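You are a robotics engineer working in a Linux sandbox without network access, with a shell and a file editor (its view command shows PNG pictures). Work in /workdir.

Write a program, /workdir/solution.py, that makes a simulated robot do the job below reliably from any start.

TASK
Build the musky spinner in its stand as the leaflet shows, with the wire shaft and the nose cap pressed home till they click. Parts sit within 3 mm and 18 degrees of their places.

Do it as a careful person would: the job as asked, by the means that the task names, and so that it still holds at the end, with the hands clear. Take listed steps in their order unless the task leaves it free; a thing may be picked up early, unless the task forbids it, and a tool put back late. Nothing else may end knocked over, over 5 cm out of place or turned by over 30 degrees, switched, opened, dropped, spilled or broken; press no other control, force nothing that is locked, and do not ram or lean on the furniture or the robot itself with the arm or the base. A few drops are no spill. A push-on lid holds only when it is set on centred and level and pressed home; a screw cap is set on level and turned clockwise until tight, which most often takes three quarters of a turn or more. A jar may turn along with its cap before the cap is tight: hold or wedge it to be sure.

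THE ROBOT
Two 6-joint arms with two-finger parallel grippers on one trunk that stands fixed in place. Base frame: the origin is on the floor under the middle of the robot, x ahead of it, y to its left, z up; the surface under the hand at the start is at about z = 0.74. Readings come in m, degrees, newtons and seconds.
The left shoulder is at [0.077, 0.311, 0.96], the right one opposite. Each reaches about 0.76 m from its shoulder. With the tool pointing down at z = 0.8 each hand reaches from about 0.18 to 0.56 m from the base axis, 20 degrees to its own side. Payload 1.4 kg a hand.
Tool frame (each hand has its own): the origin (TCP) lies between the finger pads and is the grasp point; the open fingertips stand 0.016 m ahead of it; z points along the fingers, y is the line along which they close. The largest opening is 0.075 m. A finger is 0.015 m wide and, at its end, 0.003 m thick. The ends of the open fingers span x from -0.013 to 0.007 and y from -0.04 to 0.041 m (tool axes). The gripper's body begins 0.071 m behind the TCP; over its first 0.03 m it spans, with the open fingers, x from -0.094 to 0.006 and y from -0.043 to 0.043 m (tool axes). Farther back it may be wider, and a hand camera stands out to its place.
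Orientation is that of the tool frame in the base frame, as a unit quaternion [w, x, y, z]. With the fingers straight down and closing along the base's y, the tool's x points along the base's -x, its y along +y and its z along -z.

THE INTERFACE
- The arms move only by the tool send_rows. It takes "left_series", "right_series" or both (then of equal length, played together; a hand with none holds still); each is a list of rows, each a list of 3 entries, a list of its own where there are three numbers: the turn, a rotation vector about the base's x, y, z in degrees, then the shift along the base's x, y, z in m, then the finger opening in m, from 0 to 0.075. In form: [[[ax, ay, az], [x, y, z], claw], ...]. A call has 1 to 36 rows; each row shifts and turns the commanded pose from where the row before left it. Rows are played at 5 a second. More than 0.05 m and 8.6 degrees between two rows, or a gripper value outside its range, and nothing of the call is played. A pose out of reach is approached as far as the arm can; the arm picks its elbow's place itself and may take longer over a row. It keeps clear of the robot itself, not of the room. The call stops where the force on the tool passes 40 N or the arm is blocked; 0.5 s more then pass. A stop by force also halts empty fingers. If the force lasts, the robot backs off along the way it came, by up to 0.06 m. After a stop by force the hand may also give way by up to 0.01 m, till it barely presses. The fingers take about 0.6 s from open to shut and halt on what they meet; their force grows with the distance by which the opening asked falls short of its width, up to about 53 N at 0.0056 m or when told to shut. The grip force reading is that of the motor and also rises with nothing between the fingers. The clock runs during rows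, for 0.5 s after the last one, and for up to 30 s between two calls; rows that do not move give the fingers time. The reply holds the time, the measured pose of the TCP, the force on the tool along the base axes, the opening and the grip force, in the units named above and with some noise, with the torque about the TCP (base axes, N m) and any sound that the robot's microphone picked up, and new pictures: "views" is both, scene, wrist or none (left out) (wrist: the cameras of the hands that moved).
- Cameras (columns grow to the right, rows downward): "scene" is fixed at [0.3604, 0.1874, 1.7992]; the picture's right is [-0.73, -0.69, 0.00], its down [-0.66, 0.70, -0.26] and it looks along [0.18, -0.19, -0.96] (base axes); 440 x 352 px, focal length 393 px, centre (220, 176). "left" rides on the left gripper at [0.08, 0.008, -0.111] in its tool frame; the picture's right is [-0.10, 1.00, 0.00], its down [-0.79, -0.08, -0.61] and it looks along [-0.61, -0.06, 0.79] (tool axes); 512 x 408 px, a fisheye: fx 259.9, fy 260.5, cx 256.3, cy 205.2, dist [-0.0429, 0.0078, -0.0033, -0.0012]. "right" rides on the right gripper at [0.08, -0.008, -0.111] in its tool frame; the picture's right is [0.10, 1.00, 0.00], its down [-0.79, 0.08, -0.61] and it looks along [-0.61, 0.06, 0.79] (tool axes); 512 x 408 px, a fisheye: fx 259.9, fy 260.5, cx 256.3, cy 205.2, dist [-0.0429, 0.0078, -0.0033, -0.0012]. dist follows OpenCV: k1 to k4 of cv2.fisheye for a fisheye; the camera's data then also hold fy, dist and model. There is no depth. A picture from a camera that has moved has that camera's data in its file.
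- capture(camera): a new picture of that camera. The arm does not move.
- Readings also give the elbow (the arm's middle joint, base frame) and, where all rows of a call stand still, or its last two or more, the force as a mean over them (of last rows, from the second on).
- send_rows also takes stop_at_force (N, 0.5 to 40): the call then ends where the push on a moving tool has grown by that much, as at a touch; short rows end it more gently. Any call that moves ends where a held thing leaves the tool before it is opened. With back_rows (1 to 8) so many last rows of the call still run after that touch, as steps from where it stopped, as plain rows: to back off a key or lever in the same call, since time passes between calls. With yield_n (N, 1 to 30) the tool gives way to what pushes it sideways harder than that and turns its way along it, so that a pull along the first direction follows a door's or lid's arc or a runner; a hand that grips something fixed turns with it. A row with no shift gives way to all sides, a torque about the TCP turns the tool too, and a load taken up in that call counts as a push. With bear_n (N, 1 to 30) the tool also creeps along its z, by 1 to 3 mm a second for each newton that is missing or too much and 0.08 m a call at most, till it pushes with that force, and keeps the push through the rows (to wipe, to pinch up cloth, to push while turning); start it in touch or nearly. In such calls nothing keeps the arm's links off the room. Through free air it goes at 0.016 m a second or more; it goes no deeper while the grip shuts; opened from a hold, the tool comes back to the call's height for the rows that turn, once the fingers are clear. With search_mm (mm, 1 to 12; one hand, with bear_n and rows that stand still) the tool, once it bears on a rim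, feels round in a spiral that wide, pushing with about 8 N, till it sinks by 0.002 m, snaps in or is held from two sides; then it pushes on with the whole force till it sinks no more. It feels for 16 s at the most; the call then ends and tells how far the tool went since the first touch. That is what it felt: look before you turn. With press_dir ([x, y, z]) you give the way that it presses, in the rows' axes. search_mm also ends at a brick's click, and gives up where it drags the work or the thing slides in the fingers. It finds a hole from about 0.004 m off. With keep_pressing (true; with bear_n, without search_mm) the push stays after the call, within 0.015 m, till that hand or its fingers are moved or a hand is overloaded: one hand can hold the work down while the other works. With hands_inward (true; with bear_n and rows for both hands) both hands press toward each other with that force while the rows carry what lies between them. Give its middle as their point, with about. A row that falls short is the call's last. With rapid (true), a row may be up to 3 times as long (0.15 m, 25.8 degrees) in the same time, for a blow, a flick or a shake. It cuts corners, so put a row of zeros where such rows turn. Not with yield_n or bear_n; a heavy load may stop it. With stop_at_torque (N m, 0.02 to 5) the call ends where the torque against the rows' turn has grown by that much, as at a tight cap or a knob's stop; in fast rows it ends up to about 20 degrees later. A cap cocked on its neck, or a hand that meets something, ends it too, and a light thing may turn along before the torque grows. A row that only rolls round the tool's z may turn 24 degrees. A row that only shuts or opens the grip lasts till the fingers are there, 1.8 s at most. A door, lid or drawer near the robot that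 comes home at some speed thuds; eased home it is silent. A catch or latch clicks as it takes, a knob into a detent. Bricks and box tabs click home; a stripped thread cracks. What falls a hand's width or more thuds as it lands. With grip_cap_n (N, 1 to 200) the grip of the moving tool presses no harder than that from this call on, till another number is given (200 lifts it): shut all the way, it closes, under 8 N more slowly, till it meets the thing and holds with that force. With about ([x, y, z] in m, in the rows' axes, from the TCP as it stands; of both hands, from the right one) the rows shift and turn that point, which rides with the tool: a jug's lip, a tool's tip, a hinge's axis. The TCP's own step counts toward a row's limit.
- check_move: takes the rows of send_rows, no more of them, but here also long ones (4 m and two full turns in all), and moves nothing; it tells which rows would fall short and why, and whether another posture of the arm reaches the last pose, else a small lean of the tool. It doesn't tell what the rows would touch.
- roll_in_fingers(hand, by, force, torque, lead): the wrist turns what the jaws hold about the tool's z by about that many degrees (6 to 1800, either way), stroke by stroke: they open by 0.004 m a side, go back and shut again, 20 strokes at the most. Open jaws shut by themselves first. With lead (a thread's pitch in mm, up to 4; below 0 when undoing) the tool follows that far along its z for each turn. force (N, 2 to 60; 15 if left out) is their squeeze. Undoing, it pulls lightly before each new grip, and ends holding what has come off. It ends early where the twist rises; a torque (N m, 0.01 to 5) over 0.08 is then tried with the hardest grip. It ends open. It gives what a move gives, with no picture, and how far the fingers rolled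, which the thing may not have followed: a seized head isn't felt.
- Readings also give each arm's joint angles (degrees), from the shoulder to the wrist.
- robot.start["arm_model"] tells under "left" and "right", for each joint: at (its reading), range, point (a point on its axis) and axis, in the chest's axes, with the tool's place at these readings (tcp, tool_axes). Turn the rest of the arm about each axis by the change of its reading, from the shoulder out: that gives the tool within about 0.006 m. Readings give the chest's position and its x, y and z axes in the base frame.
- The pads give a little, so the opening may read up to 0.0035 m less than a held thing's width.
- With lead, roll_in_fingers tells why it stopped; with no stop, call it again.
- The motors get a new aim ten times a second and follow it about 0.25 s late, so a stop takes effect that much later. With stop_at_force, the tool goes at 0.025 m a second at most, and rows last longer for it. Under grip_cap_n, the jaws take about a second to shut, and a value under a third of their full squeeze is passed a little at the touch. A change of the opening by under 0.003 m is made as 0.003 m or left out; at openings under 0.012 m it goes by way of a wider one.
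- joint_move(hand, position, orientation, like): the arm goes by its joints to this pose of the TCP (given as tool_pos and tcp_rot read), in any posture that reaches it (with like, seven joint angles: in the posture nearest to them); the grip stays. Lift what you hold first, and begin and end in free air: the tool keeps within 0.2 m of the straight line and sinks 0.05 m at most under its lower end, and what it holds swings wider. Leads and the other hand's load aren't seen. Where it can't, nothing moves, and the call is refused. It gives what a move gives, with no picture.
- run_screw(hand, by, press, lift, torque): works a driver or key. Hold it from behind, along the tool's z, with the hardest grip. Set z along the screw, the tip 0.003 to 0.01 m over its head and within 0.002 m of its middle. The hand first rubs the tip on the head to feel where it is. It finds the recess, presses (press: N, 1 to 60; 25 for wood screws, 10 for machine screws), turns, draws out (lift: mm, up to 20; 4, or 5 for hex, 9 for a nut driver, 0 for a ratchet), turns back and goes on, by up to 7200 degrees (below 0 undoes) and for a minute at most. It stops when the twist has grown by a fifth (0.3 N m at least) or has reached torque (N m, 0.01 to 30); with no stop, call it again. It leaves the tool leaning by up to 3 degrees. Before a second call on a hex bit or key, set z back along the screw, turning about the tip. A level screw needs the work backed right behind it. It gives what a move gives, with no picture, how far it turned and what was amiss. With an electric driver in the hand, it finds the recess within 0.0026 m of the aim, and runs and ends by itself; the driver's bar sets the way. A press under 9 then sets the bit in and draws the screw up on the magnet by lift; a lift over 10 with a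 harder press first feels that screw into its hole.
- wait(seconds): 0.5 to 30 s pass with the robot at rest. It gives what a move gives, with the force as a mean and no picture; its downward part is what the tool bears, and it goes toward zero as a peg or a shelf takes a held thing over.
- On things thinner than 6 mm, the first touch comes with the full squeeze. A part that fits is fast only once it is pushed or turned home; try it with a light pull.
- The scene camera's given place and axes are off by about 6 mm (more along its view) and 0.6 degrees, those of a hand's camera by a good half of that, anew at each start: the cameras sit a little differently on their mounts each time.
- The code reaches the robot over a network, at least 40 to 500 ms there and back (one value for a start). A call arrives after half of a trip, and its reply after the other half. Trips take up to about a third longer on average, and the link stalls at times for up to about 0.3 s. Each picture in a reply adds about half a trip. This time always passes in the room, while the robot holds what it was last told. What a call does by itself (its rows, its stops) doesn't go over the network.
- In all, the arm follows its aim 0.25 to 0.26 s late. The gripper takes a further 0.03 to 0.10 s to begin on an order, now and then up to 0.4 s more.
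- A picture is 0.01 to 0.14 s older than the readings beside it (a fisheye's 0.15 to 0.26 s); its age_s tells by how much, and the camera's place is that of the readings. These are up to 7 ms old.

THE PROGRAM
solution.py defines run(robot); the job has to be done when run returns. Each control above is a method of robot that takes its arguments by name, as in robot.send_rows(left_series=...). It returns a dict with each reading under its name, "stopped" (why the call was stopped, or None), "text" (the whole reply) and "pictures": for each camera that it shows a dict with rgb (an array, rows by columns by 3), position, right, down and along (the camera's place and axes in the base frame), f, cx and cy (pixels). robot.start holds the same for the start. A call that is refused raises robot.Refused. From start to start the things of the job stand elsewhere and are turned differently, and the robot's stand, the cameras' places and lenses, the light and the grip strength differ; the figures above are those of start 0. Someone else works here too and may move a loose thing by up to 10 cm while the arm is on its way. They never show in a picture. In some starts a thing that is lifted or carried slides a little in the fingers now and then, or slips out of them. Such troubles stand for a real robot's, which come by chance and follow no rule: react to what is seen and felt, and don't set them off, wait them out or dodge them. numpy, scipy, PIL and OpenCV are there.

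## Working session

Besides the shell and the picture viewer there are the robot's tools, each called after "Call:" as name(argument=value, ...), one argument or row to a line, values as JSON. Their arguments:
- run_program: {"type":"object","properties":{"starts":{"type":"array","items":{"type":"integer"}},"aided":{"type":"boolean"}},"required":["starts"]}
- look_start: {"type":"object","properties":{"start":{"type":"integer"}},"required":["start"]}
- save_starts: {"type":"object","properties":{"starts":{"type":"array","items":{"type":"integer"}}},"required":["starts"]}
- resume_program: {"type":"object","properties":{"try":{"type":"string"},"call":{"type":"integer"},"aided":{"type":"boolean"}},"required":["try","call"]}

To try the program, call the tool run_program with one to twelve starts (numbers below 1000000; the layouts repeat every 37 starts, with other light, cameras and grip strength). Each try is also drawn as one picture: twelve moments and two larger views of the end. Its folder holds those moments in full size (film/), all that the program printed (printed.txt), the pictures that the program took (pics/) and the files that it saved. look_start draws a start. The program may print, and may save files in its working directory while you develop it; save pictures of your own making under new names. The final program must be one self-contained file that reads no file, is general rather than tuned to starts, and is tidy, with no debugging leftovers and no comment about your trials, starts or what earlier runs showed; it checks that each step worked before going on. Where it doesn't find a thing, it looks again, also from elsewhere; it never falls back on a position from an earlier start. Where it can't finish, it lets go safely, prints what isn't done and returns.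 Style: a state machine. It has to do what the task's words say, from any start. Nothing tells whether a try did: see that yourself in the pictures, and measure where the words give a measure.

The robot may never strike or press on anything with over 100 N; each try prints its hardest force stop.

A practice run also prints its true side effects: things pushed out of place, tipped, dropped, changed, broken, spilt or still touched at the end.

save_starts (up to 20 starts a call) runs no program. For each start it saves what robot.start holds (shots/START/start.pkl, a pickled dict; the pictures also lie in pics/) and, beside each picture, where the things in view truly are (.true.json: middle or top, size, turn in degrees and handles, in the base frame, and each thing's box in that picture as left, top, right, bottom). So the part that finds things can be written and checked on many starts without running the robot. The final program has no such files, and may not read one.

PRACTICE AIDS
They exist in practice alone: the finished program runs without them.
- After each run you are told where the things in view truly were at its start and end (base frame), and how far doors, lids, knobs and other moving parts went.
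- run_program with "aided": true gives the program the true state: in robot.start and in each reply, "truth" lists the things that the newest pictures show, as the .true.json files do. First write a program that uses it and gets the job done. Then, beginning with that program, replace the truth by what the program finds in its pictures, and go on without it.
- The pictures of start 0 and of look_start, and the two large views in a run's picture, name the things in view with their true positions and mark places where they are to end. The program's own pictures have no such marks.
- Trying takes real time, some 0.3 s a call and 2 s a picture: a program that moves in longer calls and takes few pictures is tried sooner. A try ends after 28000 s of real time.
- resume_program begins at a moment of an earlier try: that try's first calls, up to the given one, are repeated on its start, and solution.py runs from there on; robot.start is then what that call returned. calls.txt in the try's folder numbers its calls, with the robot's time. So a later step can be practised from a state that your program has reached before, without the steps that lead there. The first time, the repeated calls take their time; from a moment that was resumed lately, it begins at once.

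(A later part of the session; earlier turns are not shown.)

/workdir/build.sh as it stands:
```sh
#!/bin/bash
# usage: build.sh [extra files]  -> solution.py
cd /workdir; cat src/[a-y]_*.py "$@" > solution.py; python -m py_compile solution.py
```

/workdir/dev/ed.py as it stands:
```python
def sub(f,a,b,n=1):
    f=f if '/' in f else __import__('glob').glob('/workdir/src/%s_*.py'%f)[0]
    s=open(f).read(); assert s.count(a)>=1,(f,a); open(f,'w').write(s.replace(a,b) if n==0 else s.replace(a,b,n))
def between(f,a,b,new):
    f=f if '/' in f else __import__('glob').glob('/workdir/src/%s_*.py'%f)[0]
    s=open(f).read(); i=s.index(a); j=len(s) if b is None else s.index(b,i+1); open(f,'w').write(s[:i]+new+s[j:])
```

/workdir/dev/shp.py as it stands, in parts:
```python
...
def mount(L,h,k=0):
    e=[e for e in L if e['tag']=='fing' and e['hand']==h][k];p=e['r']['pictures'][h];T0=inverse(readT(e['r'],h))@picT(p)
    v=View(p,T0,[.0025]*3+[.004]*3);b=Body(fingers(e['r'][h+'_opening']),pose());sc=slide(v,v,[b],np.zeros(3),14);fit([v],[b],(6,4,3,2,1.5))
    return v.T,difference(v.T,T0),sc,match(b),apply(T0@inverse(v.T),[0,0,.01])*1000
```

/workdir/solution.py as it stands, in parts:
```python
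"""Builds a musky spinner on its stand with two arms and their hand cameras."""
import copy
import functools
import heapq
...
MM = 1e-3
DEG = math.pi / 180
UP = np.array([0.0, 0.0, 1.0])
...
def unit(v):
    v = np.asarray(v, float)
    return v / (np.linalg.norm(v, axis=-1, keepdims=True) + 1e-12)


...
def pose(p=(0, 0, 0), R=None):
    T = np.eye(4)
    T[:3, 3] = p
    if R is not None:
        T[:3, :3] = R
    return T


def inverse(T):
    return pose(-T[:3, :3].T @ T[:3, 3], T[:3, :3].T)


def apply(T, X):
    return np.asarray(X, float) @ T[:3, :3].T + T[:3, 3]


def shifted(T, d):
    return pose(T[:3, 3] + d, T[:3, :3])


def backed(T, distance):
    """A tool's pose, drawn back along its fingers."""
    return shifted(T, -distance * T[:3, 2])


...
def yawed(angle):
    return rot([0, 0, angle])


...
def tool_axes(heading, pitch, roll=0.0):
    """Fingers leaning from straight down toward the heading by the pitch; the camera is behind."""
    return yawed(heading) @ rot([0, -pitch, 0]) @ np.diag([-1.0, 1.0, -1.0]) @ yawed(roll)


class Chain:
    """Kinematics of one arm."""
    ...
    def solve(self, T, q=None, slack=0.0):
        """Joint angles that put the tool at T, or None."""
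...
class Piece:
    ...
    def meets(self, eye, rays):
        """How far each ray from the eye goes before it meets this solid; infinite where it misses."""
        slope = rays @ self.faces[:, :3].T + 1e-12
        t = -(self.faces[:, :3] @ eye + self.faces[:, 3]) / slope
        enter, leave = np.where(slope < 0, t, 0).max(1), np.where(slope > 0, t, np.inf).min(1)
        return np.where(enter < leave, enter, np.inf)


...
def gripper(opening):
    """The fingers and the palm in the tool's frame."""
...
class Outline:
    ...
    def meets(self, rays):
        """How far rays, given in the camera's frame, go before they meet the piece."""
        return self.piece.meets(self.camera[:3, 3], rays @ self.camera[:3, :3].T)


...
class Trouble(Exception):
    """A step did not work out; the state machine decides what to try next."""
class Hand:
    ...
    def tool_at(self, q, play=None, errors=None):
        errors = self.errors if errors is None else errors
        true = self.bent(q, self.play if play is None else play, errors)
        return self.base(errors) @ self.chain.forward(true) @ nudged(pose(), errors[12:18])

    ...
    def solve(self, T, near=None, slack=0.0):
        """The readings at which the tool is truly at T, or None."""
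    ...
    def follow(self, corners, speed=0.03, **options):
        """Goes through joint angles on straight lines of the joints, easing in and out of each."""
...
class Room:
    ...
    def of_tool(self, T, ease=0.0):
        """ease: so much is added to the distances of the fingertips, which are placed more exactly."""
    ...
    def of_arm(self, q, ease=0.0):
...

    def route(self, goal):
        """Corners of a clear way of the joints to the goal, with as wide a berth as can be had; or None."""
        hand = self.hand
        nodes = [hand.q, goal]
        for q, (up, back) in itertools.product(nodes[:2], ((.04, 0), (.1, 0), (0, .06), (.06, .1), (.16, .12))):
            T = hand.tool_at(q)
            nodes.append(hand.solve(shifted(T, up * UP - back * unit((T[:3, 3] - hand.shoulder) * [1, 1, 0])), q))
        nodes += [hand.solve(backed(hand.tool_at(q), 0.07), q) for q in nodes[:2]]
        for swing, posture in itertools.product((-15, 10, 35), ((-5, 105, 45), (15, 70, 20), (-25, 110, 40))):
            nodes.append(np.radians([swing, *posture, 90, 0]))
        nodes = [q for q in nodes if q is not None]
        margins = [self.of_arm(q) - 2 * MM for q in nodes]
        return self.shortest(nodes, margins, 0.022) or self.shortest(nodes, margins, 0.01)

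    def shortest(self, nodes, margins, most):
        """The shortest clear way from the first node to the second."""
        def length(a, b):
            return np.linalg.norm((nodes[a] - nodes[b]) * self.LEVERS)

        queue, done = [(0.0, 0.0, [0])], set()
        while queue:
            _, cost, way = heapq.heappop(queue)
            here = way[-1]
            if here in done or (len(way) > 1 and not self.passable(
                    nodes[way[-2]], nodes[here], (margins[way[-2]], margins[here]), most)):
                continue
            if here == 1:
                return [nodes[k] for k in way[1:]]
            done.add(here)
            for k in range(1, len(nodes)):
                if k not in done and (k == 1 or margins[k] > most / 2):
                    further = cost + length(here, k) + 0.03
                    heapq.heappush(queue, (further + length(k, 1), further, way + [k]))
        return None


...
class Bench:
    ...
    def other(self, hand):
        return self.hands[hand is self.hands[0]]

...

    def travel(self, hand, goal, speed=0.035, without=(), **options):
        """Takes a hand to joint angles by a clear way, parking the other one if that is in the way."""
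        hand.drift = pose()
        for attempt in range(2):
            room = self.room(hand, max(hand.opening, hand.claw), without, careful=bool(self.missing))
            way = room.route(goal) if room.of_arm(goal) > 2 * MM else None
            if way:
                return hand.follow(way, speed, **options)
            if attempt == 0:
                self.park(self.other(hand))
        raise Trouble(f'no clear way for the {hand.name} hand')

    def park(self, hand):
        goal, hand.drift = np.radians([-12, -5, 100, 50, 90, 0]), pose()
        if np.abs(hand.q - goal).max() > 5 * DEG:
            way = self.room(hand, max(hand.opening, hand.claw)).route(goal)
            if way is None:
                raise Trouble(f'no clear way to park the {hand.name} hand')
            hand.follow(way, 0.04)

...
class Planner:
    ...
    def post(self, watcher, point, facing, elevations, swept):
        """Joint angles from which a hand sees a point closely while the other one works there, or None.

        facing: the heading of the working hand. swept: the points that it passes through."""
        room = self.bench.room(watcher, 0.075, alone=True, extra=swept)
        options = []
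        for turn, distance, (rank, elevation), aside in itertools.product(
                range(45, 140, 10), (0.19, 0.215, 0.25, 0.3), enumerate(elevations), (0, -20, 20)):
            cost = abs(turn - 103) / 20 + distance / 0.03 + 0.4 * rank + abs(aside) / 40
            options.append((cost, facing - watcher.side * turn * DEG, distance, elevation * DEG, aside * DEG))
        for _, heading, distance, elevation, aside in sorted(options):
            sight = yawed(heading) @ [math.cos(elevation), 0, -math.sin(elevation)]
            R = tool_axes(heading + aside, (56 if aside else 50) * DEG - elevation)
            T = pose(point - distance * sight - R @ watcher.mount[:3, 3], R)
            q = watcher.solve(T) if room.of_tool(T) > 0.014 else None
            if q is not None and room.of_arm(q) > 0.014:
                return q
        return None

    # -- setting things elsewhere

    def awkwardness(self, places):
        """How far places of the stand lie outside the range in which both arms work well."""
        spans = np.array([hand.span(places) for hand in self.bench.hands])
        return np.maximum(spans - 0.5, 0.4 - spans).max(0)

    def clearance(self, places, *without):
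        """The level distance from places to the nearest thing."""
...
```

```bash
cd /workdir && cat src/g_job.py; cat dev/hook.py
```

```text
# ---------------------------------------------------------------- the job

PROBES = np.array([0, 1.8, -1.8, 3.6, -3.6, 0, 5.2, -5.2]) * MM
PATIENCE = 8


class Job:
    """The state machine. Each state does one step, checks it and returns the next state.

    survey, find, arrange, then for each part: choose, fetch, offer, align, thread, lower, (press,) release, check;
    then inspect and finish. A thing that stands badly goes from fetch to set_down. Any trouble leads to recover."""

    def __init__(self, robot):
        self.bench = Bench(robot)
        self.planner = Planner(self.bench)
        self.surveyed, self.built, self.setbacks, self.faults = False, [], [], []
        self.part = self.hand = self.grasp = self.target = None
        self.yaw, self.bias, self.probes, self.offers = 0.0, np.zeros(3), 0, 0

    def run(self):
        state = self.survey
        while state:
            state = self.advance(state)

    def advance(self, state):
        try:
            return state()
        except Trouble as trouble:
            print(f'{state.__name__}: {trouble}')
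            self.setbacks.append(trouble)
            if state in (self.give_up, self.finish):
                return self.finish if state == self.give_up else self.report
            return self.recover if len(self.setbacks) < PATIENCE else self.give_up

    @property
    def stand(self):
        return self.bench.things[STAND]

    # -- getting ready

    def survey(self):
        bench = self.bench
        bench.first_look()
        bench.find_board()
        bench.refine_arms((6, 4, 3, 2, 1.5))
        bench.refine_arms((3, 2, 1.5))
        bench.views += bench.scan(ON_BOARD)
        bench.refine_arms((3, 2, 1.5))
        self.surveyed = True
        return self.find

    def find(self):
        for design in list(self.bench.missing):
            self.bench.locate(design)
        self.bench.views = []
        return self.arrange

    def arrange(self):
        """Brings the stand to where both hands work well, and a spoon that could topple out of reach nearer."""
        bench, planner = self.bench, self.planner
        spoon = bench.things.get(LARGE_SPOON)
        place = planner.stand_place()
        if planner.awkwardness(self.stand.p) < max(0.03, planner.awkwardness(place) + 0.012):
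            place = self.stand.p
        if spoon and spoon.T[2, 2] > 0.7 and min(hand.span(spoon.p) for hand in bench.hands) > 0.6:
            return self.make_way(LARGE_SPOON, place)
        if np.linalg.norm(place - self.stand.p) == 0:
            if not self.built:
                bench.measure(STAND)
            return self.choose
        for design, body in bench.things.items():
            gap = np.linalg.norm((skin_of(body.pieces, body.T) - place)[:, :2], axis=1).min()
            if design is not STAND and gap < 0.066:
                return self.make_way(design, place)
        bench.measure(STAND)
        self.part = STAND
        self.grasp, self.target = planner.shift(STAND, [place])
        return self.fetch

    def make_way(self, design, reserved):
        """Plans to set a loose part at a place that is easy to reach and clear of a reserved one."""
        self.bench.measure(design)
        places = self.planner.free_places(design, self.bench.things[design].p, self.bench.hands, reserved)
        self.part = design
        self.grasp, self.target = self.planner.shift(design, places)
        return self.fetch

    # -- taking a part

    def choose(self):
        bench, planner = self.bench, self.planner
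        if len(self.built) == len(LEAFLET):
            return self.inspect
        self.part = design = LEAFLET[len(self.built)]
        if not bench.seated(design):
            bench.measure(design)
        self.grasp, self.target = planner.building_grasp(design, bench.things[design].T), None
        if self.grasp is None:
            places = planner.free_places(design, bench.things[design].p, bench.hands)
            self.grasp, self.target = planner.shift(design, places, lambda T: planner.building_grasp(design, T))
        return self.fetch

    def fetch(self):
        bench, design, grasp = self.bench, self.part, self.grasp
        self.hand = hand = grasp.hand
        hand.claw, self.offers = grasp.opening, 0
        view = hand.view(bench.travel(hand, grasp.q, picture=True))
        part = bench.loosened(design, bench.things[design].T, 0.7 * MM, 1.5 * DEG)
        bench.register(view, 1 * MM, 0.2 * DEG, (6, 4, 3, 2, 1.5), [part], [design])
        if match(part) < 0.4:
            bench.lose(design, part.p)
            raise Trouble(f'the {design.name} is not where it was')
        hand.drift = view.T @ inverse(hand.T @ hand.mount)
        goal = part.T @ grasp.approach
        hand.settle(backed(goal, 16 * MM), 2 * MM)
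        hand.glide(backed(goal, 7 * MM), 0.003)
        hand.settle(goal)
        hand.held = Body(part.pieces, grasp.closed(inverse(hand.T) @ part.T))
        del bench.things[design]
        hand.grip(0, 20)
        hand.grip(0)
        if not self.holding():
            raise Trouble(f'the {design.name} is not between the fingers')
        start = hand.T
        hand.bear(design.weight)
        hand.glide(shifted(start, 10 * MM * UP), 0.002)
        self.fit_held([hand.view(hand.glide(shifted(start, LIFT * UP), 0.004, picture=True))], [])
        return self.offer if self.target is None else self.set_down

    def holding(self):
        hand = self.hand
        return hand.held is not None and hand.claw == 0 and abs(hand.opening - self.grasp.width) < 5 * MM

    def fit_held(self, views, others):
        """Fits the held part, which may have slid between the pads or turned about them.

        The first view is the hand's own, which cannot judge depth; a bead does not show in any other."""
        hand, pieces = self.hand, self.hand.held.pieces
        views = views[:1] if self.part.tiny else views
        sight, across = unit((PAD - hand.mount[:3, 3]) * [1, 0, 1]), np.array([0.0, 1.0, 0.0])
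        axes = hand.T[:3, :3] @ np.column_stack([sight, across, cross(sight, across)])
        others = [Body(b.pieces, b.T, weight=0) for b in others]

        def fitted(T):
            body = Body(pieces, T, [0.7 * MM * (len(views) > 1), 0.3 * MM, 1 * MM, 1 * DEG, 2 * DEG, 1 * DEG], axes)
            fit(views, [body] + others, (4, 2.5, 2, 1.5))
            return body

        part = fitted(hand.T @ hand.held.T)
        if min(match(part, k) for k in range(len(views))) < 0.7:
            T, pads = part.prior, hand.pads
            moves = [(axes[:, 2] * MM, np.zeros(3)), (np.zeros(3), axes[:, 1] * 3 * DEG), (axes[:, 0] * MM, np.zeros(3))]
            for shift, turn in 2 * moves[:1 if self.part.tiny else 1 + len(views)]:
                poses = [pose(pads + k * shift, rot(k * turn)) @ pose(-pads) @ T for k in range(-7, 8)]
                scores = [sum(support(v, Body(pieces, P), others) for v in views) for P in poses]
                T = poses[np.argmax(scores * (1 - 0.002 * np.arange(-7, 8) ** 2))]
            part = max(part, fitted(T), key=match)
        self.seen = part
        if match(part) < 0.4:
            raise Trouble(f'the {self.part.name} does not show in the fingers')
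        hand.held.T = inverse(hand.T) @ part.T

    def set_down(self):
        bench, hand, design = self.bench, self.hand, self.part
        above = hand.solve(shifted(self.target, LIFT * UP))
        bench.travel(hand, above, 0.015, hold=2)
        hand.settle(shifted(self.target, 10 * MM * UP), 3 * MM)
        hand.glide(shifted(self.target, -1 * MM * UP), 0.002, free=False, hold=2)
        hand.bear(0.0)
        self.let_go(hand.T @ hand.held.T)
        hand.glide(backed(hand.T, STANDOFF), 0.004)
        return self.arrange

    def let_go(self, T):
        """Opens the fingers, and notes that what they held is at T."""
        hand = self.hand
        self.bench.things[self.part] = hand.held
        self.bench.place(self.part, T)
        hand.held, hand.burden = None, 0.0
        hand.grip(self.grasp.opening)

    # -- building it in

    def tool_for(self, height):
        """The tool's pose that puts the held part on the stand's axis with its foot at that height."""
        return self.stand.T @ pose(UP * height + self.bias, yawed(self.yaw)) @ inverse(self.hand.held.T)

    def offset(self):
        """How far the held part's leading end is aside from its way, the height of its foot, and its tilt."""
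        T = inverse(self.stand.T) @ self.hand.T @ self.hand.held.T
        lead = apply(T, -UP * TANG * (self.part is SHAFT)) - self.bias
        return math.hypot(*lead[:2]), T[2, 3], angle_between(T[:3, 2], UP)

    def offer(self):
        """One hand brings the part over the stand while the other goes to watch it from the side."""
        bench, hand, design = self.bench, self.hand, self.part
        watcher = bench.other(hand)
        self.bias, self.probes, self.offers, hand.clicked = np.zeros(3), 0, self.offers + 1, False
        turn = self.planner.turn_at_stand(design, hand, hand.held.T)
        if turn is None:
            raise Trouble(f'the {design.name} cannot be brought to the stand')
        self.yaw = turn[0]
        above, below = (hand.solve(self.tool_for(z)) for z in (hover_height(design), release_height(design, hand.held.T)))
        top, elevations = (STAND.height, (20, 30, 40)) if design is SHAFT else (TIP, (-8, 2, 12))
        T = hand.tool_at(above)
        post = self.planner.post(watcher, self.stand.p + UP * top, yaw_of(T[:3, 2] + T[:3, 0]),
                                 np.roll(elevations, 1 - self.offers),
                                 [hand.cloud(q) for q in np.linspace(above, below, 4)])
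        if post is None:
            raise Trouble('there is no place to watch from')
        watcher.claw = 0.075
        bench.travel(watcher, post)
        bench.travel(hand, above, 0.025, hold=2)
        if np.abs(watcher.q - post).max() > 8 * DEG:
            bench.travel(watcher, post, hold=2)
        return self.align

    def observe(self, reaches, reply=None):
        """Fits the stand and the held part to both cameras' pictures, and corrects both hands' poses by that."""
        hand, watcher = self.hand, self.bench.other(self.hand)
        mine, theirs = hand.view(reply), watcher.view()
        theirs.loosen([1.2 * MM] * 3 + [0.2 * DEG] * 3)
        fingers, mine.own = Body(gripper(hand.opening), hand.T), []
        stand = Body(self.stand.pieces, self.stand.T, [2 * MM, 2 * MM, 1 * MM, 0.3 * DEG, 0.3 * DEG, 0])
        fit([mine, theirs], [fingers, stand, Body(hand.held.pieces, hand.T @ hand.held.T, weight=0)], reaches)
        self.col = stand
        if min(match(stand, 0), match(stand, 1)) < 0.35:
            raise Trouble('the stand does not show where it should')
        watcher.drift = stand.prior @ inverse(stand.T) @ theirs.T @ inverse(theirs.prior) @ watcher.drift
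        self.fit_held([mine, theirs.loosen([0] * 6)], [fingers, stand])
        hand.drift = stand.prior @ inverse(stand.T) @ hand.drift

    def align(self):
        """Comes down in stages, correcting at each."""
        hand, entry = self.hand, entry_height(self.part)
        self.observe((7, 5, 3, 2, 1.5))
        for stage, gap in enumerate((12, 7, 4, 4, 4, 4, 4, 4)):
            self.observe((4, 2.5, 2, 1.5), hand.glide(self.tool_for(entry + gap * MM), 0.003, picture=True))
            aside, _, tilt = self.offset()
            if stage and aside < (0.7 + 0.1 * stage) * MM and tilt < (2 + 0.3 * stage) * DEG:
                return self.thread
        raise Trouble(f'the {self.part.name} does not line up')

    def thread(self):
        """Sets the part on; where it stays up, it is tried a little nearer and farther."""
        hand, entry = self.hand, entry_height(self.part)
        depth = unit((hand.T[:3, :3] @ (PAD - hand.mount[:3, 3])) * [1, 1, 0])
        hand.glide(self.tool_for(entry - 6 * MM), 0.0015, free=False, hold=2)
        if self.offset()[1] > entry - 3 * MM:
            hand.stir(1.8 * MM)
        if self.offset()[1] < entry - 2.5 * MM and self.is_on(depth):
            return self.lower
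        hand.glide(self.tool_for(entry + 12 * MM), 0.002, hold=2)
        self.probes += 1
        if self.probes == len(PROBES):
            raise Trouble(f'the {self.part.name} does not go on')
        self.bias = PROBES[self.probes] * depth
        return self.align

    def is_on(self, depth):
        """Whether the part has gone on and not past: a bead is tugged both ways, the others are seen there."""
        hand, entry = self.hand, entry_height(self.part)
        hand.glide(self.tool_for(entry - 9 * MM), 0.0015, free=False, hold=2)
        if self.offset()[1] > entry - 5 * MM:
            return False
        if self.part.tiny:
            ends = [hand.sway([depth * s * MM for s in steps]) for steps in ((2, 4), (-3, -6, -8))]
            hand.sway([depth * 2 * MM, depth * 4 * MM])
            self.tugged = (ends[0] - ends[1]) @ depth
            return (ends[0] - ends[1]) @ depth < 4.5 * MM
        self.observe((3, 2, 1.5))
        return self.offset()[0] < 3 * MM

    def lower(self):
        hand, design = self.hand, self.part
        height, end = self.offset()[1], release_height(design, hand.held.T)
        for stage in np.linspace(height, end, math.ceil(max(height - end, 1e-4) / 0.025) + 1)[1:]:
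            hand.glide(self.tool_for(stage), 0.003, free=design not in PRESSED, hold=1)
        return self.press if design in PRESSED else self.release

    def press(self):
        """Pushes straight down in strokes that grow till the click is heard."""
        hand = self.hand
        rest, push = hand.aim, hand.give(-UP, hand.q)
        for peak in range(12, 34, 4):
            if not hand.clicked:
                rising = list(range(4, peak + 1, 4))
                hand.play_rows([rest + force * push for force in rising + rising[::-1] + [0]], hold=1)
        if not hand.clicked:
            raise Trouble(f'the {self.part.name} has not clicked')
        return self.release

    def release(self):
        hand = self.hand
        self.let_go(self.stand.T @ pose(UP * seat_height(self.part), yawed(self.yaw)))
        away = -unit((hand.T[:3, 2] + hand.T[:3, 0]) * [1, 1, 0]) + 0.3 * UP
        hand.glide(shifted(hand.T, 0.04 * away), 0.005, hold=2)
        return self.check

    def fit_on_stand(self, views, parts):
        """Fits parts, given with their poses, to views of the stand; tells how each differs, or None if unseen."""
        bodies = [Body(d.pieces, T, [1 * MM, 1 * MM, 2.5 * MM, 1 * DEG, 1 * DEG, 6 * DEG * d.bladed]) for d, T in parts]
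        stand = Body(self.stand.pieces if len(parts) == 1 else STAND.pieces, self.stand.T,
                     [1 * MM, 1 * MM, 0.5 * MM, 0.2 * DEG, 0.2 * DEG, 0])
        fit([view.loosen([0.7 * MM] * 3 + [0.15 * DEG] * 3) for view in views], bodies + [stand], (5, 3, 2, 1.5))
        self.seen = bodies
        return [difference(inverse(stand.T) @ b.T, inverse(stand.prior) @ b.prior) if match(b) > 0.5 else None
                for b in bodies]

    def check(self):
        """Sees that the part sits in its place, and from then on counts it as a piece of the stand."""
        bench, design = self.bench, self.part
        T = bench.things[design].T
        off, = self.fit_on_stand([hand.view() for hand in bench.hands], [(design, T)])
        if off is None:
            views = bench.look_at(middle_of(design, T), elevations=(15, 25, 5), without=[design, STAND])
            off, = self.fit_on_stand(views, [(design, T)])
        if off is None:
            bench.lose(design, T[:3, 3])
            raise Trouble(f'the {design.name} is not on the stand')
        self.off = off
        if design in PRESSED and not self.hand.clicked:
            bench.place(design, shifted(T, off[:3]))
            raise Trouble(f'the {design.name} is not pressed home')
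        local = inverse(self.stand.T) @ bench.things.pop(design).T @ pose(R=yawed(off[5]))
        self.stand.pieces = self.stand.pieces + [piece.placed(local) for piece in design.pieces]
        if design is LARGE_SPOON:
            self.planner.spoon_yaw = yaw_of(local[:3, 0])
        self.built.append((design, local))
        self.setbacks = []
        return self.choose

    # -- ending

    def inspect(self):
        """Looks at the whole spinner once more."""
        parts = [(design, self.stand.T @ local) for design, local in self.built]
        views = self.bench.look_at(self.stand.p + 0.17 * UP, distances=(0.24, 0.28, 0.33), elevations=(15, 25, 5),
                                   dip=12, without=[STAND])
        self.offs = self.fit_on_stand(views, parts)
        self.faults = [design for (design, _), off in zip(parts, self.offs) if off is None or abs(off[2]) > 3 * MM]
        return self.finish

    def finish(self):
        for hand in self.bench.hands if self.surveyed else []:
            self.bench.park(hand)
        return self.report

    def report(self):
        undone = LEAFLET[len(self.built):]
        if undone:
            print('Not done; still to be built in:', ', '.join(design.name for design in undone))
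        elif self.faults:
            print('Built, but not seen in place at the end:', ', '.join(design.name for design in self.faults))
        else:
            print('The spinner is built.')

    # -- when something goes wrong

    def over_stand(self):
        return self.part is not STAND and np.linalg.norm((self.hand.pads - self.stand.p)[:2]) < 0.02

    def recover(self):
        """Gets the working hand clear, and picks the step to go on from."""
        bench, hand = self.bench, self.hand
        if not self.surveyed:
            return self.survey
        if hand is None or hand.held is None:
            return self.find
        hand.play_rows([], hold=2)
        if not self.holding():
            if self.over_stand():
                return self.release
            hand.bear(0.0)
            self.let_go(hand.T @ hand.held.T)
            bench.lose(self.part, hand.pads)
            if hand.pads[2] < 0.07:
                hand.glide(backed(hand.T, STANDOFF), 0.004)
            return self.find
        if self.over_stand():
            rise = hover_height(self.part) + 0.01 - self.offset()[1]
            hand.glide(shifted(hand.T, UP * max(rise, 1 * MM)), 0.003)
        if self.target is not None:
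            return self.set_down
        if self.offers in (1, 2) and STAND not in bench.missing:
            bench.measure(STAND)
            return self.offer
        self.target = self.planner.drop_off(self.part, self.grasp, hand.held.T)
        return self.set_down

    def give_up(self):
        """Leaves what is in the hand on the wire if it is there, else on the board."""
        hand = self.hand
        if hand and hand.held:
            if self.over_stand() and self.offset()[1] < entry_height(self.part) - 4 * MM:
                self.release()
            else:
                self.target = self.target if self.part is STAND else self.planner.drop_off(self.part, self.grasp, hand.held.T)
                self.set_down()
        return self.finish


def run(robot):
    Job(robot).run()


# ======================= development hooks (not part of the final program)
import pickle, time, os, sys, traceback, glob, io
np.set_printoptions(precision=2, suppress=True, linewidth=170)
U6 = np.array([1e3, 1e3, 1e3, 57.3, 57.3, 57.3])
_LOG = open('log.txt', 'w') if os.path.basename(os.getcwd())[:3].isdigit() else sys.stdout
def LOG(*a): print(*a, file=_LOG, flush=True)
class Recorder:
    def __init__(s, robot, n=0):
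        s._r = robot; s.start = robot.start; s.Refused = robot.Refused; s.n = n; s.t = robot.start['time']
        s.f = open('rec.pkl', 'wb'); s._put('start', {}, robot.start)
    def _put(s, name, kw, r):
        r2 = dict(r); r2['n'] = s.n; r2['pictures'] = {c: {**p, 'rgb': cv2.imencode('.png', p['rgb'])[1]} for c, p in (r.get('pictures') or {}).items()}
        pickle.dump((name, kw, r2), s.f); s.f.flush(); s.t = r.get('time', s.t); s.last = r
    def __getattr__(s, name):
        f = getattr(s._r, name)
        def call(**kw):
            r = f(**kw); s.n += 1; s._put(name, kw, r)
            for l in r.get('text', '').split('\n'):
                if not l.startswith(('time', 'left_', 'right_', 'chest', 'taken', 'stops so far')) and 'joints allow' not in l and l.strip() and 'picture' not in l: LOG('   [%d] TEXT' % s.n, l.replace('hand out of reach, approached as far as the arm can', 'SHORT')[:170])
            return r
        return call
_G = globals()
_NAMED = {id(v): k for k, v in list(_G.items()) if isinstance(v, (Design, type)) and getattr(v, '__module__', None) == Design.__module__ or k in ('PEGS',)}
for _d in [STAND] + LEAFLET: _NAMED[id(_d.pieces)] = 'P:' + _NAMED[id(_d)]
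class _Pick(pickle.Pickler):
    def persistent_id(s, o):
        if isinstance(o, Recorder) or type(o).__name__ == 'Replay': return 'robot'
        return _NAMED.get(id(o))
def save_job(job, state, path):
    views, job.bench.views = job.bench.views, []
    with open(path, 'wb') as f: _Pick(f).dump((job, state))
    job.bench.views = views
def load_job(path, robot):
    class U(pickle.Unpickler):
        def persistent_load(s, k): return robot if k == 'robot' else _G[k[2:]].pieces if k.startswith('P:') else _G[k]
    return U(open(path, 'rb')).load()
def draw(view,bodies,centre=None,half=50,s=4,gain=1.6,reach=1.5):
    c=view.centre if centre is None else (view.project(centre) if len(centre)==3 else np.array(centre))
    hx,hy=(half,half) if np.isscalar(half) else half
    x0,y0=int(c[0]-hx),int(c[1]-hy)
    M=np.array([[s,0,-(x0-.5)*s-.5],[0,s,-(y0-.5)*s-.5]],float)
    im=cv2.warpAffine((np.clip(view.image*gain/255,0,1)**.8*255).astype(np.uint8),M,(int(2*hx*s),int(2*hy*s)),flags=cv2.INTER_CUBIC)
    if bodies is not None:
      for o in outlines(view,bodies):
        off,cl=find_edges(view,o,reach)
        for u,d,k in zip(o.uv[o.usable],off,cl):
            p=(M@np.r_[u,1]*16).astype(int);cv2.circle(im,tuple(map(int,p)),14 if s>2 else 9,(0,255,0) if k>.4 and abs(d)<.7 else (255,0,0) if k>.4 else (0,120,255),-1,cv2.LINE_AA,4)
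    return np.ascontiguousarray(im[::-1,::-1])
_fit = fit; LAST = []; REC = [None]; STATE = ['']
def fit(views, bodies, *a):
    _fit(views, bodies, *a); LAST[:] = [views, bodies]
def snap(tag, centre, half=50, s=3):
    try:
        views, bodies = LAST; os.makedirs('fits', exist_ok=True)
        if views: cv2.imwrite('fits/%03d_%s.png' % (REC[0].n, tag), np.hstack([draw(v, bodies, centre, half, s) for v in views])[..., ::-1])
    except Exception as e: LOG('snap failed', repr(e))
def wrap_method(cls, name, after):
    if not hasattr(cls, name): return
    f = getattr(cls, name)
    def g(self, *a, **k):
        try: return f(self, *a, **k)
        finally:
            try: after(self, *a, **k)
            except Exception as e: LOG('hook', name, 'failed', repr(e))
    g.__name__ = name; setattr(cls, name, g)
def loose(): return [b for b in LAST[1] if len(b.x)]
def ms(b): return '/'.join('%.2f(%d)' % (match(b, i), b.seen[i, 0]) for i in range(len(b.seen)))
def _observe(j, *a):
    part, col = j.seen, j.col; T = inverse(j.stand.T) @ j.hand.T @ j.hand.held.T; v = OBS[0]
    LOG('   [%d] obs foot' % REC[0].n, T[:3, 3] * 1e3, 'tilt %.1f' % (j.offset()[2] / DEG), 'part', ms(part), (difference(part.T, part.prior) * U6)[:3], 'col', ms(col), (apply(col.T, UP * T[2, 3]) - apply(col.prior, UP * T[2, 3])) * 1e3,
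        'w %.0f %.0fdeg' % (np.linalg.norm(v[1].p - part.p) * 1e3, angle_between(v[1].p - part.p, v[0].p - part.p) / DEG) if a[0][0] > 5 else '')
    LAST[:] = [v, [OBS[1][0], col, part]]; snap('observe', j.hand.pads - UP * (.015 if not j.part.bladed else .02), (42, 50))
wrap_method(Job, 'observe', _observe)
OBS = [None, None]
_fh = Job.fit_held
def fit_held(j, views, others):
    OBS[:] = views, others; before = j.hand.held.T.copy()
    try: _fh(j, views, others)
    finally:
        b = j.seen; d = difference(j.hand.held.T, before) * U6
        if len(views) == 1:
            LOG('   [%d] held' % REC[0].n, ms(b), d, 'opening %.1f' % (j.hand.opening * 1e3)); LAST[:] = [views, [b]]; snap('held', j.hand.pads, 60)
        elif np.abs(d[:3]).max() > 1.5 or np.abs(d[3:]).max() > 3: LOG('   SLID', d)
Job.fit_held = fit_held
def _check(j):
    b = j.seen[0]; LOG('   [%d] check' % REC[0].n, ms(b), getattr(j, 'off', np.zeros(6)) * U6, 'yaw %.0f' % (yaw_of(b.T[:3, 0]) / DEG)); snap('check', b.p, 60)
wrap_method(Job, 'check', _check)
def _inspect(j):
    for (d, _), b, o in zip(j.built, j.seen, j.offs): LOG('   inspect', d.name, ms(b), None if o is None else o * U6)
    snap('inspect', j.stand.p + UP * .17, (60, 140), 2)
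wrap_method(Job, 'inspect', _inspect)
def _measure(b, design, *a): x = loose()[0]; LOG('   [%d] measure' % REC[0].n, design.name, ms(x), x.p * 1e3, 'tilt %.0f' % (angle_between(x.T[:3, 2], UP) / DEG), difference(x.T, x.prior) * U6); snap('measure', middle_of(design, x.T), 55)
wrap_method(Bench, 'measure', _measure)
_search = Bench.search
def search(b, design, views):
    q, x = _search(b, design, views)
    LOG('   [%d] search' % REC[0].n, design.name, '%.2f' % q, len(views), *((middle_of(design, x.T) * 1e3, 'tilt %.0f' % (angle_between(x.T[:3, 2], UP) / DEG)) if x else ()))
    if x: LAST[:] = [b.best_views(views, x.p, 3), [x]]; snap('search_' + design.name.split()[0], middle_of(design, x.T), 40)
    return q, x
Bench.search = search
def _register(b, view, *a, **k):
    if STATE[0] in ('fetch',) and loose():
        x = loose()[0]; LOG('   [%d] register' % REC[0].n, int(view.matched), (difference(view.T, view.tool @ view.hand.mount) * U6)[:3], 'part', ms(x), (difference(x.T, x.prior) * U6)[:3]); snap('pick', x.p, 70)
wrap_method(Bench, 'register', _register)
def _glide(h, T, *a, **k):
    if VERBOSE: LOG('      [%d] glide miss' % REC[0].n, (apply(h.T, PAD) - apply(T, PAD)) * 1e3, np.degrees(difference(h.T, T)[3:]), 'F', h.force)
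wrap_method(Hand, 'glide', _glide)
wrap_method(Job, 'is_on', lambda j, d: LOG('   [%d] is_on' % REC[0].n, 'offset', np.array(j.offset()[:2]) * 1e3, 'tug %.1f' % (getattr(j, 'tugged', 0) * 1e3)))
wrap_method(Hand, 'stir', lambda h, r: LOG('   [%d] STIR' % REC[0].n, r, apply(h.T, PAD) * 1e3))
def _rows(h, *a, **k):
    if STATE[0] == 'press': LOG('      [%d] press' % REC[0].n, apply(h.T, PAD) * 1e3, 'F', h.force, 'lag', np.degrees(h.aim - h.q), 'op %.1f' % (h.opening * 1e3))
wrap_method(Hand, 'play_rows', _rows)
_advance = Job.advance
def advance(job, state):
    R = REC[0]; STATE[0] = state.__name__; g = getattr(job, 'grasp', None)
    LOG('[%d] t=%.0f cpu=%.0f %s %s' % (R.n, R.t, time.process_time(), state.__name__, job.part.name if job.part else ''),
        '%s lean %.0f cost %.1f q %s' % (g.hand.name + (' SHIFT' if job.target is not None else ''), angle_between(g.held[:3, 2], -UP) / DEG, g.cost, np.degrees(g.q).round()) if state.__name__ == 'fetch' else '')
    for k in ('seen', 'col'): job.__dict__.pop(k, None)
    if isinstance(R, Recorder): os.makedirs('states', exist_ok=True); save_job(job, state.__name__, 'states/%03d_%s.pkl' % (R.n, state.__name__))
    if STOP and STOP(job, state): return None
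    n = len(job.setbacks); nxt = _advance(job, state)
    if len(job.setbacks) > n: LOG('   [%d] TROUBLE' % R.n, job.setbacks[-1])
    return nxt
Job.advance = advance
RESUME = None; STOP = None; VERBOSE = False
def run(robot):
    R = REC[0] = Recorder(robot)
    try:
        if RESUME:
            path = sorted(glob.glob('/workdir/runs/%s*/states/%03d_%s*.pkl' % RESUME))[0]; R.n = RESUME[1]
            job, name = load_job(path, R); state = getattr(job, name)
            while state: state = job.advance(state)
        else: Job(R).run()
    except Exception as e: LOG(''.join(l for l in traceback.format_exception(e) if ', in g\n' not in l)[-900:]); print(repr(e))
```

```bash
cd /workdir && ls runs | tail -8; ls shots/1 shots/1/pics; cat dev/rp.py dev/dry.py dev/drun.sh dev/ed.py dev/m9.py
```

```text
021_start0
022_start0
023_start0
024_start0
025_start1
025_start6
026_start1
027_start1
shots/1:
pics
start.pkl

shots/1/pics:
000_left.json
000_left.png
000_left.true.json
000_right.json
000_right.png
000_right.true.json
000_scene.json
000_scene.png
000_scene.true.json
"""offline replay: from rp import *; job,state,R=at('022',100,'align')"""
import sys,glob,pickle,os
exec(compile(''.join(open(f).read() for f in sorted(glob.glob('/workdir/src/[a-y]_*.py')))+open('/workdir/dev/hook.py').read(),'sol','exec'))
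def records(run):
    f=open(glob.glob(f'/workdir/runs/{run}*')[0]+'/rec.pkl','rb');out=[]
    while True:
        try: out.append(pickle.load(f))
        except EOFError: return out
def decode(r):
    r=dict(r);r['pictures']={c:{**p,'rgb':cv2.imdecode(p['rgb'],1)} for c,p in r['pictures'].items()};return r
class Replay:
    class Refused(Exception): pass
    def __init__(s,run,n=0):
        L=records(run);s.start=decode(L[0][2]);s.L={r.get('n',i+1):(a,k,r) for i,(a,k,r) in enumerate(L[1:])};s.n=n;s.t=0
    def __getattr__(s,name):
        if name.startswith('_'): raise AttributeError(name)
        def call(**kw):
            s.n+=1;assert s.L[s.n][0]==name,(s.n,name,s.L[s.n][0]);return decode(s.L[s.n][2])
        return call
def at(run,n,state=''):
    R=REC[0]=Replay(run,n);job,name=load_job(sorted(glob.glob(f'/workdir/runs/{run}*/states/{n:03d}_{state}*.pkl'))[0],R);STATE[0]=name
    return job,getattr(job,name),R
def snap(*a,**k): pass
def sheet(ims,cols=3,out='/tmp/p.png'):
    h=max(i.shape[0] for i in ims);w=max(i.shape[1] for i in ims);W=np.zeros((h*-(-len(ims)//cols),w*min(cols,len(ims)),3),np.uint8)
    for k,i in enumerate(ims): W[k//cols*h:k//cols*h+i.shape[0],k%cols*w:k%cols*w+i.shape[1]]=i
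    cv2.imwrite(out,W[...,::-1])
def survey_of(run,upto=32):
    L=records(run);R=REC[0]=Replay(run);b=Bench(R);H={h.name:h for h in b.hands};views=[]
    for k,(name,kw,r) in enumerate(L[1:upto+1]):
        r=decode(r)
        if name=='capture':
            h=H[kw['camera']];h.robot=type('C',(),{'capture':lambda s,camera:r})();h.find_mount();h.robot=R
        else:
            h=H['left' if 'left_series' in kw else 'right'];h.read(r)
            if r['pictures']: views.append(h.view(r))
    b.views=views[:12];b.find_board();b.refine_arms((6,4,3,2,1.5));b.refine_arms((3,2,1.5));b.views=views;b.refine_arms((3,2,1.5));return b
"""planning-only dry run over the layouts: python dry.py first last"""
import sys,time,io,contextlib
from lay import *
V='-v' in sys.argv
class Fake:
    class Refused(Exception): pass
    def __init__(s,st): s.start=pickle.load(open(f'/workdir/shots/{st}/start.pkl','rb'))
def play_rows(h,aims,hold=0,picture=False,**o):
    if len(aims): h.aim=aims[-1];h.q=h.aim-h.lead(h.aim) if not h.burden else h.aim-h.lead(h.aim-h.lead(h.aim-h.lead(h.q)))
    h.opening=h.claw if h.claw>0 else JOB[0].grasp.width-.001;h.clicked=True
    return {}
def drive(h,path,free=True,**o): h.q=h.aim=path[-1];h.opening=h.claw if h.claw>0 else h.opening;h.rows+=len(path);return {}
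Hand.play_rows=play_rows;Hand.drive=drive;Hand.bear=lambda h,w:None;Hand.rows=0
Hand.sway=lambda h,s:h.pads
class DV:
    def __init__(s,h): s.T=h.T@h.mount;s.p=s.T[:3,3]
Hand.view=lambda h,reply=None:DV(h)
Bench.register=lambda b,v,*a,**k:v
def measure(b,d):
    if len(b.look_at(middle_of(d,b.things[d].T),distances=(0.17,0.21,0.26,0.34),without=[d]))<2: OUT.append('FEWVIEWS')
Bench.measure=measure
import lib;lib.match=lambda *a:1.0
Bench.find_bore=lambda *a:None;Job.fit_held=lambda *a:None;Job.observe=lambda *a:None
Job.fit_on_stand=lambda j,v,p:[np.zeros(6) for _ in p]
Job.press=lambda j:j.release
_post=Planner.post
def post(p,w,point,facing,*a):
    q=_post(p,w,point,facing,*a)
    if q is not None:
        c=apply(w.tool_at(q),w.mount[:3,3]);d=np.linalg.norm(c-point);a=abs(wrap(yaw_of(point-c)-facing))/DEG
        if d>.26 or a<70: OUT.append('w%.0f/%.0f'%(d*100,a))
    return q
Planner.post=post
JOB=[None];OUT=[]
def setup(st,seed,topple=False):
    rng=np.random.default_rng(seed);job=JOB[0]=Job(Fake(st));b=job.bench;T=boardT(st);tr=truth(st)
    for h in b.hands:
        h.origin=np.zeros(3);h.errors=Hand.USUAL+Hand.SPREAD*rng.normal(size=24)*np.r_[.3,.5,.5,.5,.5,.5,.2,.1,[.5]*16]
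        h.origin=T[:3,3].copy();h.errors[0]+=0;h.q=np.radians([-12,-5,100,50,90,0])
    for D,(p,yaw,tilt) in tr.items():
        t=0 if tilt<45 or not D.bladed else [a for a in D.rests if a][0]
        if topple and D is LARGE_SPOON and t==0: t=110;p=p+yawed(rng.uniform(0,6.28))@[.025,0,0]
        b.place(D,resting(D,p,yawed(rng.uniform(0,2*math.pi) if D.bladed else 0)@rot([t*DEG,0,0])))
    job.surveyed=True;return job
if __name__=='__main__':
  a=[x for x in sys.argv[1:] if x[0]!='-'];seed=int(a[1]) if len(a)>1 else 0
  for st in eval(a[0]):
    job=setup(st,st+100*seed,(st+seed)%2);OUT[:]=[];state=job.arrange;t=time.time();n=0
    while state and n<150:
        k=len(job.setbacks);n+=1
        if state==job.fetch:
            g=job.grasp;OUT.append('%s%s%.0f%s'%(''.join(w[0] for w in job.part.name.split()),g.hand.name[0].upper(),angle_between(g.held[:3,2],-UP)/DEG,('*' if g.normal is None else '#') if job.target is not None else '')+('(%.1f)'%g.cost if g.cost>4 else ''))
        name=state.__name__
        with contextlib.redirect_stdout(io.StringIO()): state=job.advance(state)
        if len(job.setbacks)>k: OUT.append('!!%s: %s'%(name,job.setbacks[-1]));break
    print(st,'%.0fs'%(time.time()-t),'r %.2f %.2f'%tuple(h.span(job.stand.p) for h in job.bench.hands),' '.join(OUT),flush=True)
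#!/bin/bash
# drun.sh seed [list]: dry run on two processors
cd /workdir/dev; L=${2:-range(37)}
timeout 560 python dry.py "list($L)[0::2]" $1 > /tmp/d0.txt 2>&1 &
timeout 560 python dry.py "list($L)[1::2]" $1 > /tmp/d1.txt 2>&1; wait
cat /tmp/d0.txt /tmp/d1.txt | sort -n -s | sed -E 's/ wsL58 sL57 bwL57 frbR50 bbL50 gbR50/ ../; s/ wbR50 srbR50/ ../' | cut -c1-200
def sub(f,a,b,n=1):
    f=f if '/' in f else __import__('glob').glob('/workdir/src/%s_*.py'%f)[0]
    s=open(f).read(); assert s.count(a)>=1,(f,a); open(f,'w').write(s.replace(a,b) if n==0 else s.replace(a,b,n))
def between(f,a,b,new):
    f=f if '/' in f else __import__('glob').glob('/workdir/src/%s_*.py'%f)[0]
    s=open(f).read(); i=s.index(a); j=len(s) if b is None else s.index(b,i+1); open(f,'w').write(s[:i]+new+s[j:])
from rp import *
ims=[];A=sphere(1500)
def test(views,P,tag,gain=2):
    S=[bore_evidence(v,P,6.5*MM,A,[]) for v in views];s=sum(S);a=A[s.argmax()]
    print(tag,'axis',a,'tilt %.0f'%(angle_between(a,UP)/DEG),'score %.2f'%s.max(),np.array([x[s.argmax()] for x in S]),'flip %.2f'%s[A@a<-.9].max(),'other %.2f'%s[np.abs(A@a)<.9].max(),'up %.2f'%s[A[:,2]>.99].max())
    for v in views:
        im=draw(v,None,P,16,7,gain=gain);c=v.project(P).astype(int)
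        for sg,col in ((1,(0,255,255)),(-1,(255,255,0))):
            if sg*a@(v.p-P)>0:
                u=(v.project(P+sg*a*.0065)-(v.project(P)-16).astype(int)+.5)*7;cv2.circle(im,(int(224-u[0]),int(224-u[1])),3,col,-1)
        ims.append(im)
for n,s in ((435,'find'),(484,'choose'),(586,'choose'),(589,'choose')):
    job,st,R=at('025_start1',n,s);b=job.bench;d=SECOND_RED
    if s=='find': views=b.look_at(b.missing[d],distances=(0.3,0.26,0.36),without=[d]);P=np.array([-30.65,-199.2,20])*MM
    else:
        try: b.measure(d)
        except Exception as e: print(repr(e)[:80]);continue
        views=LAST[0];P=middle_of(d,b.things[d].T)
    test(views,P,n)
b=survey_of('025_start1',28)
for d in (GREEN,WHITE,FIRST_RED,SECOND_RED):
    P=d.seat+UP*.006;views=b.best_views(b.views,P,3);x=Body(d.pieces,pose(d.seat),[.002]*3+[0]*3);fit(views,[x]);test(views,x.p+UP*.006,d.name+str(np.array([np.linalg.norm(v.p-P) for v in views])),1.4 if d is WHITE else 2)
sheet(ims,6)
```

View /workdir/start0/pics/000_scene.png

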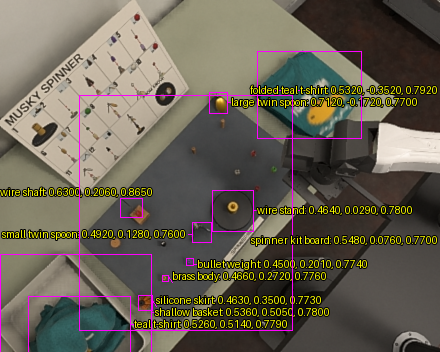

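```bash
cd /workdir/dev && cat d1.py && cat lay.py | head -40 && cat > /tmp/e.py <<'EOF'
from ed import *
between('e','    def travel(self','    def park(self','''    def travel(self, hand, goal, speed=0.035, without=(), **options):
        """Takes a hand to joint angles by a clear way, parking the other one if that is in the way."""
        hand.drift = pose()
        for attempt in range(3):
            room = self.room(hand, max(hand.opening, hand.claw), without, careful=bool(self.missing))
            way = room.route(goal, thorough=attempt > 0) if room.of_arm(goal) > 2 * MM else None
            if way:
                with contextlib.suppress(Shortfall):
                    return hand.follow(way, speed, **options)
            self.park(self.other(hand))
        raise Trouble(f'no clear way for the {hand.name} hand')

''')
sub('e',"way = self.room(hand, max(hand.opening, hand.claw)).route(goal)","way = self.room(hand, max(hand.opening, hand.claw)).route(goal, thorough=True)")
sub('a',"import copy\n","import contextlib\nimport copy\n")
between('d','    def route(self','    def shortest(self','''    def route(self, goal, thorough=False):
        """Corners of a clear way of the joints to the goal, with as wide a berth as can be had; or None."""
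        hand = self.hand
        nodes = [hand.q, goal]
        for q, (up, back) in itertools.product(nodes[:2], ((.04, 0), (.1, 0), (0, .06), (.06, .1), (.16, .12))):
            T = hand.tool_at(q)
            nodes.append(hand.solve(shifted(T, up * UP - back * unit((T[:3, 3] - hand.shoulder) * [1, 1, 0])), q))
        nodes += [hand.solve(backed(hand.tool_at(q), 0.07), q) for q in nodes[:2]]
        for swing, posture in itertools.product((-15, 10, 35), ((-5, 105, 45), (15, 70, 20), (-25, 110, 40))):
            nodes.append(np.radians([swing, *posture, 90, 0]))
        way = self.shortest(nodes, 0.022) or self.shortest(nodes, 0.01)
        if way is None and thorough:
            scatter = np.random.default_rng(0).normal(size=(40, 6)) * np.linspace(0.01, 0.06, 40)[:, None]
            nodes += [np.clip(q + d / self.LEVERS, Chain.LOW, Chain.HIGH) for q in nodes[:2] for d in scatter]
            way = self.shortest(nodes, 0.008)
        return way

''')
sub('d','''    def shortest(self, nodes, margins, most):
        """The shortest clear way from the first node to the second."""
''','''    def shortest(self, nodes, most):
        """The shortest way from the first node to the second that keeps that far from things where it can."""
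        nodes = [q for q in nodes if q is not None]
        margins = [self.of_arm(q) - 2 * MM for q in nodes]

''')
between('f','        for _, heading, distance, elevation, aside in sorted(options):','    # -- setting things','''        fingers = gripper(0.075)
        for _, heading, distance, elevation, aside in sorted(options):
            sight = yawed(heading) @ [math.cos(elevation), 0, -math.sin(elevation)]
            R = tool_axes(heading + aside, (68 if aside else 50) * DEG - elevation)
            T = pose(point - distance * sight - R @ watcher.mount[:3, 3], R)
            rays = unit(apply(inverse(T), point + np.outer([-0.01, 0.01, 0.03], UP)) - watcher.mount[:3, 3])
            if all(np.isinf(f.meets(watcher.mount[:3, 3], rays)).all() for f in fingers) and room.of_tool(T) > 0.014:
                q = watcher.solve(T)
                if q is not None and room.of_arm(q) > 0.014:
                    return q
        return None

''')
EOF
python /tmp/e.py 2>&1 || (cp /tmp/e.py ./_e.py && python _e.py); rm -f _e.py; cd .. && ./build.sh dev/hook.py && grep -n "thorough" solution.py | head
```

```text
from dry import *
def upto(st,seed=0):
    job=setup(st,st+100*seed,(st+seed)%2);state=job.arrange
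    while state:
        try: state=state()
        except Trouble as t: print(st,state.__name__,t);return job
if __name__=='__main__':
 for st in (0,4,3):
    job=upto(st);b=job.bench;h=job.hand;g=job.grasp
    room=b.room(h,max(h.opening,h.claw));print(job.part.name,'goal q',np.degrees(g.q).round(),'gap',room.of_arm(g.q)*1e3,'start',np.degrees(h.q).round(),room.of_arm(h.q)*1e3,'stand',job.stand.p*1e3,'heading',yaw_of(g.T[:3,2])/DEG,h.opening,h.claw)
    T=h.tool_at(g.q)
    for up,back in ((.04,0),(.1,0),(0,.06),(.06,.1),(.16,.12)):
        q=h.solve(shifted(T,up*UP-back*unit((T[:3,3]-h.shoulder)*[1,1,0])),g.q)
        print('  ',up,back,None if q is None else np.array([room.of_arm(g.q+(q-g.q)*s)*1e3 for s in np.linspace(0,1,6)]))
from lib import *
import kitgeo
src=open('g1.py').read();exec(src[src.index('def boardT'):src.index('def survey')])
if __name__=='__main__':
  for st in range(37):
    T=boardT(st);tr=truth(st);s='%2d B(%.2f %5.2f)'%(st,*T[:2,3])
    for D,k in ((STAND,'St'),(SKIRT,'Sk'),(LARGE_SPOON,'L'),(SMALL_SPOON,'S')):
        if D not in tr: s+=' %s ---'%k;continue
        p,yaw,tilt=tr[D];w=apply(T,p);r=[np.hypot(w[0]-.06,w[1]-y) for y in (.3,-.3)]
        s+=' | %s(%4.0f %4.0f) '%(k,p[0]*1e3,p[1]*1e3)+('r %.2f %.2f'%tuple(r) if D is STAND else 'r%.2f'%min(r))+(' t%3.0f'%tilt if D.bladed else '')
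    print(s)
Traceback (most recent call last):
  File "/tmp/e.py", line 1, in <module>
    from ed import *
ModuleNotFoundError: No module named 'ed'
1003:    def route(self, goal, thorough=False):
1014:        if way is None and thorough:
1149:            way = room.route(goal, thorough=attempt > 0) if room.of_arm(goal) > 2 * MM else None
1159:            way = self.room(hand, max(hand.opening, hand.claw)).route(goal, thorough=True)
```

```bash
cd /workdir/dev && time ./drun.sh 0 "range(18)"
```

```text
0 129s r 0.48 0.53 ltsR50* wsL58 sL57 bwR57 frbR50 bbL50 gbR50 ltsL50 .. stsL121# stsL111# stsL111# stsL111# stsL111# stsL111# stsL111# stsL111# stsL111# stsL111# stsL111# stsL111# stsL111# stsL111# s
1 70s r 0.45 0.45 sR30* wsL58 sL57 bwR57 frbL50 bbL50 gbL50 ltsR82# ltsR90 .. stsL88# stsL90 ncL50
2 62s r 0.42 0.50 sL30* .. ltsR50 .. stsL129#(4.4) stsL90 ncL50
3 56s r 0.39 0.51 sL30* .. ltsL82 .. stsL129# stsL90 ncL50
4 47s r 0.45 0.50 sL30* .. ltsL50 .. stsL111# stsL90 ncL50
5 61s r 0.47 0.51 sL30* .. ltsR73#(6.1) ltsL115# ltsL90 .. stsL134# !!choose: no clear way for the left hand
6 59s r 0.39 0.51 sL30* wsL58 sL57 bwR57 frbR50 bbL50 gbR50 ltsR50 .. stsL88# stsL90 ncL50
7 55s r 0.45 0.51 sL30* .. ltsR130# ltsL90 .. stsL66* stsL90 ncL50
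8 45s r 0.42 0.52 sL30* .. ltsR50 .. stsL111# stsL90 ncL50
9 61s r 0.40 0.49 sL30* wsL58 sR57 bwR57 frbR50 bbL50 gbL50 ltsR115# ltsR90 .. stsL78# stsL90 ncL50
10 32s r 0.40 0.49 sL30* wsL58 sR57 bwR57 frbL50 bbL50 gbL50 ltsL50 wbR50 !!fetch: no clear way for the right hand
11 61s r 0.39 0.52 wsL58 sL57 bwR57 frbR50 bbL50 gbL50 ltsR80# ltsL90 .. stsL128# stsL90 ncL50
12 103s r 0.40 0.50 sL30* wsL58 sL57 bwR57 frbR50 bbL50 gbL50 ltsR66# ltsR90 .. stsR128# stsL90 ncL50
13 96s r 0.40 0.51 sL30* wsL58 sL57 bwR57 frbR50 bbL50 gbL50 ltsR130# ltsL90 .. stsL111# stsL90 ncL50
14 63s r 0.40 0.50 sL30* wsL58 sL57 bwR57 frbR50 bbL50 gbR50 ltsR50 .. stsR64# stsL121# stsL90 ncL50
15 44s r 0.39 0.51 sL30* wsL58 sL57 bwR57 frbR50 bbL50 gbR50 ltsR115# ltsR90 .. stsL82 ncL50
17 48s r 0.41 0.51 sL30* wsL58 sL57 bwR57 frbR50 bbL50 gbL50 ltsL92# ltsL90 .. stsL134#(4.2) stsL90 ncL50
real	9m20.036s
user	15m24.140s
sys	0m0.593s
```

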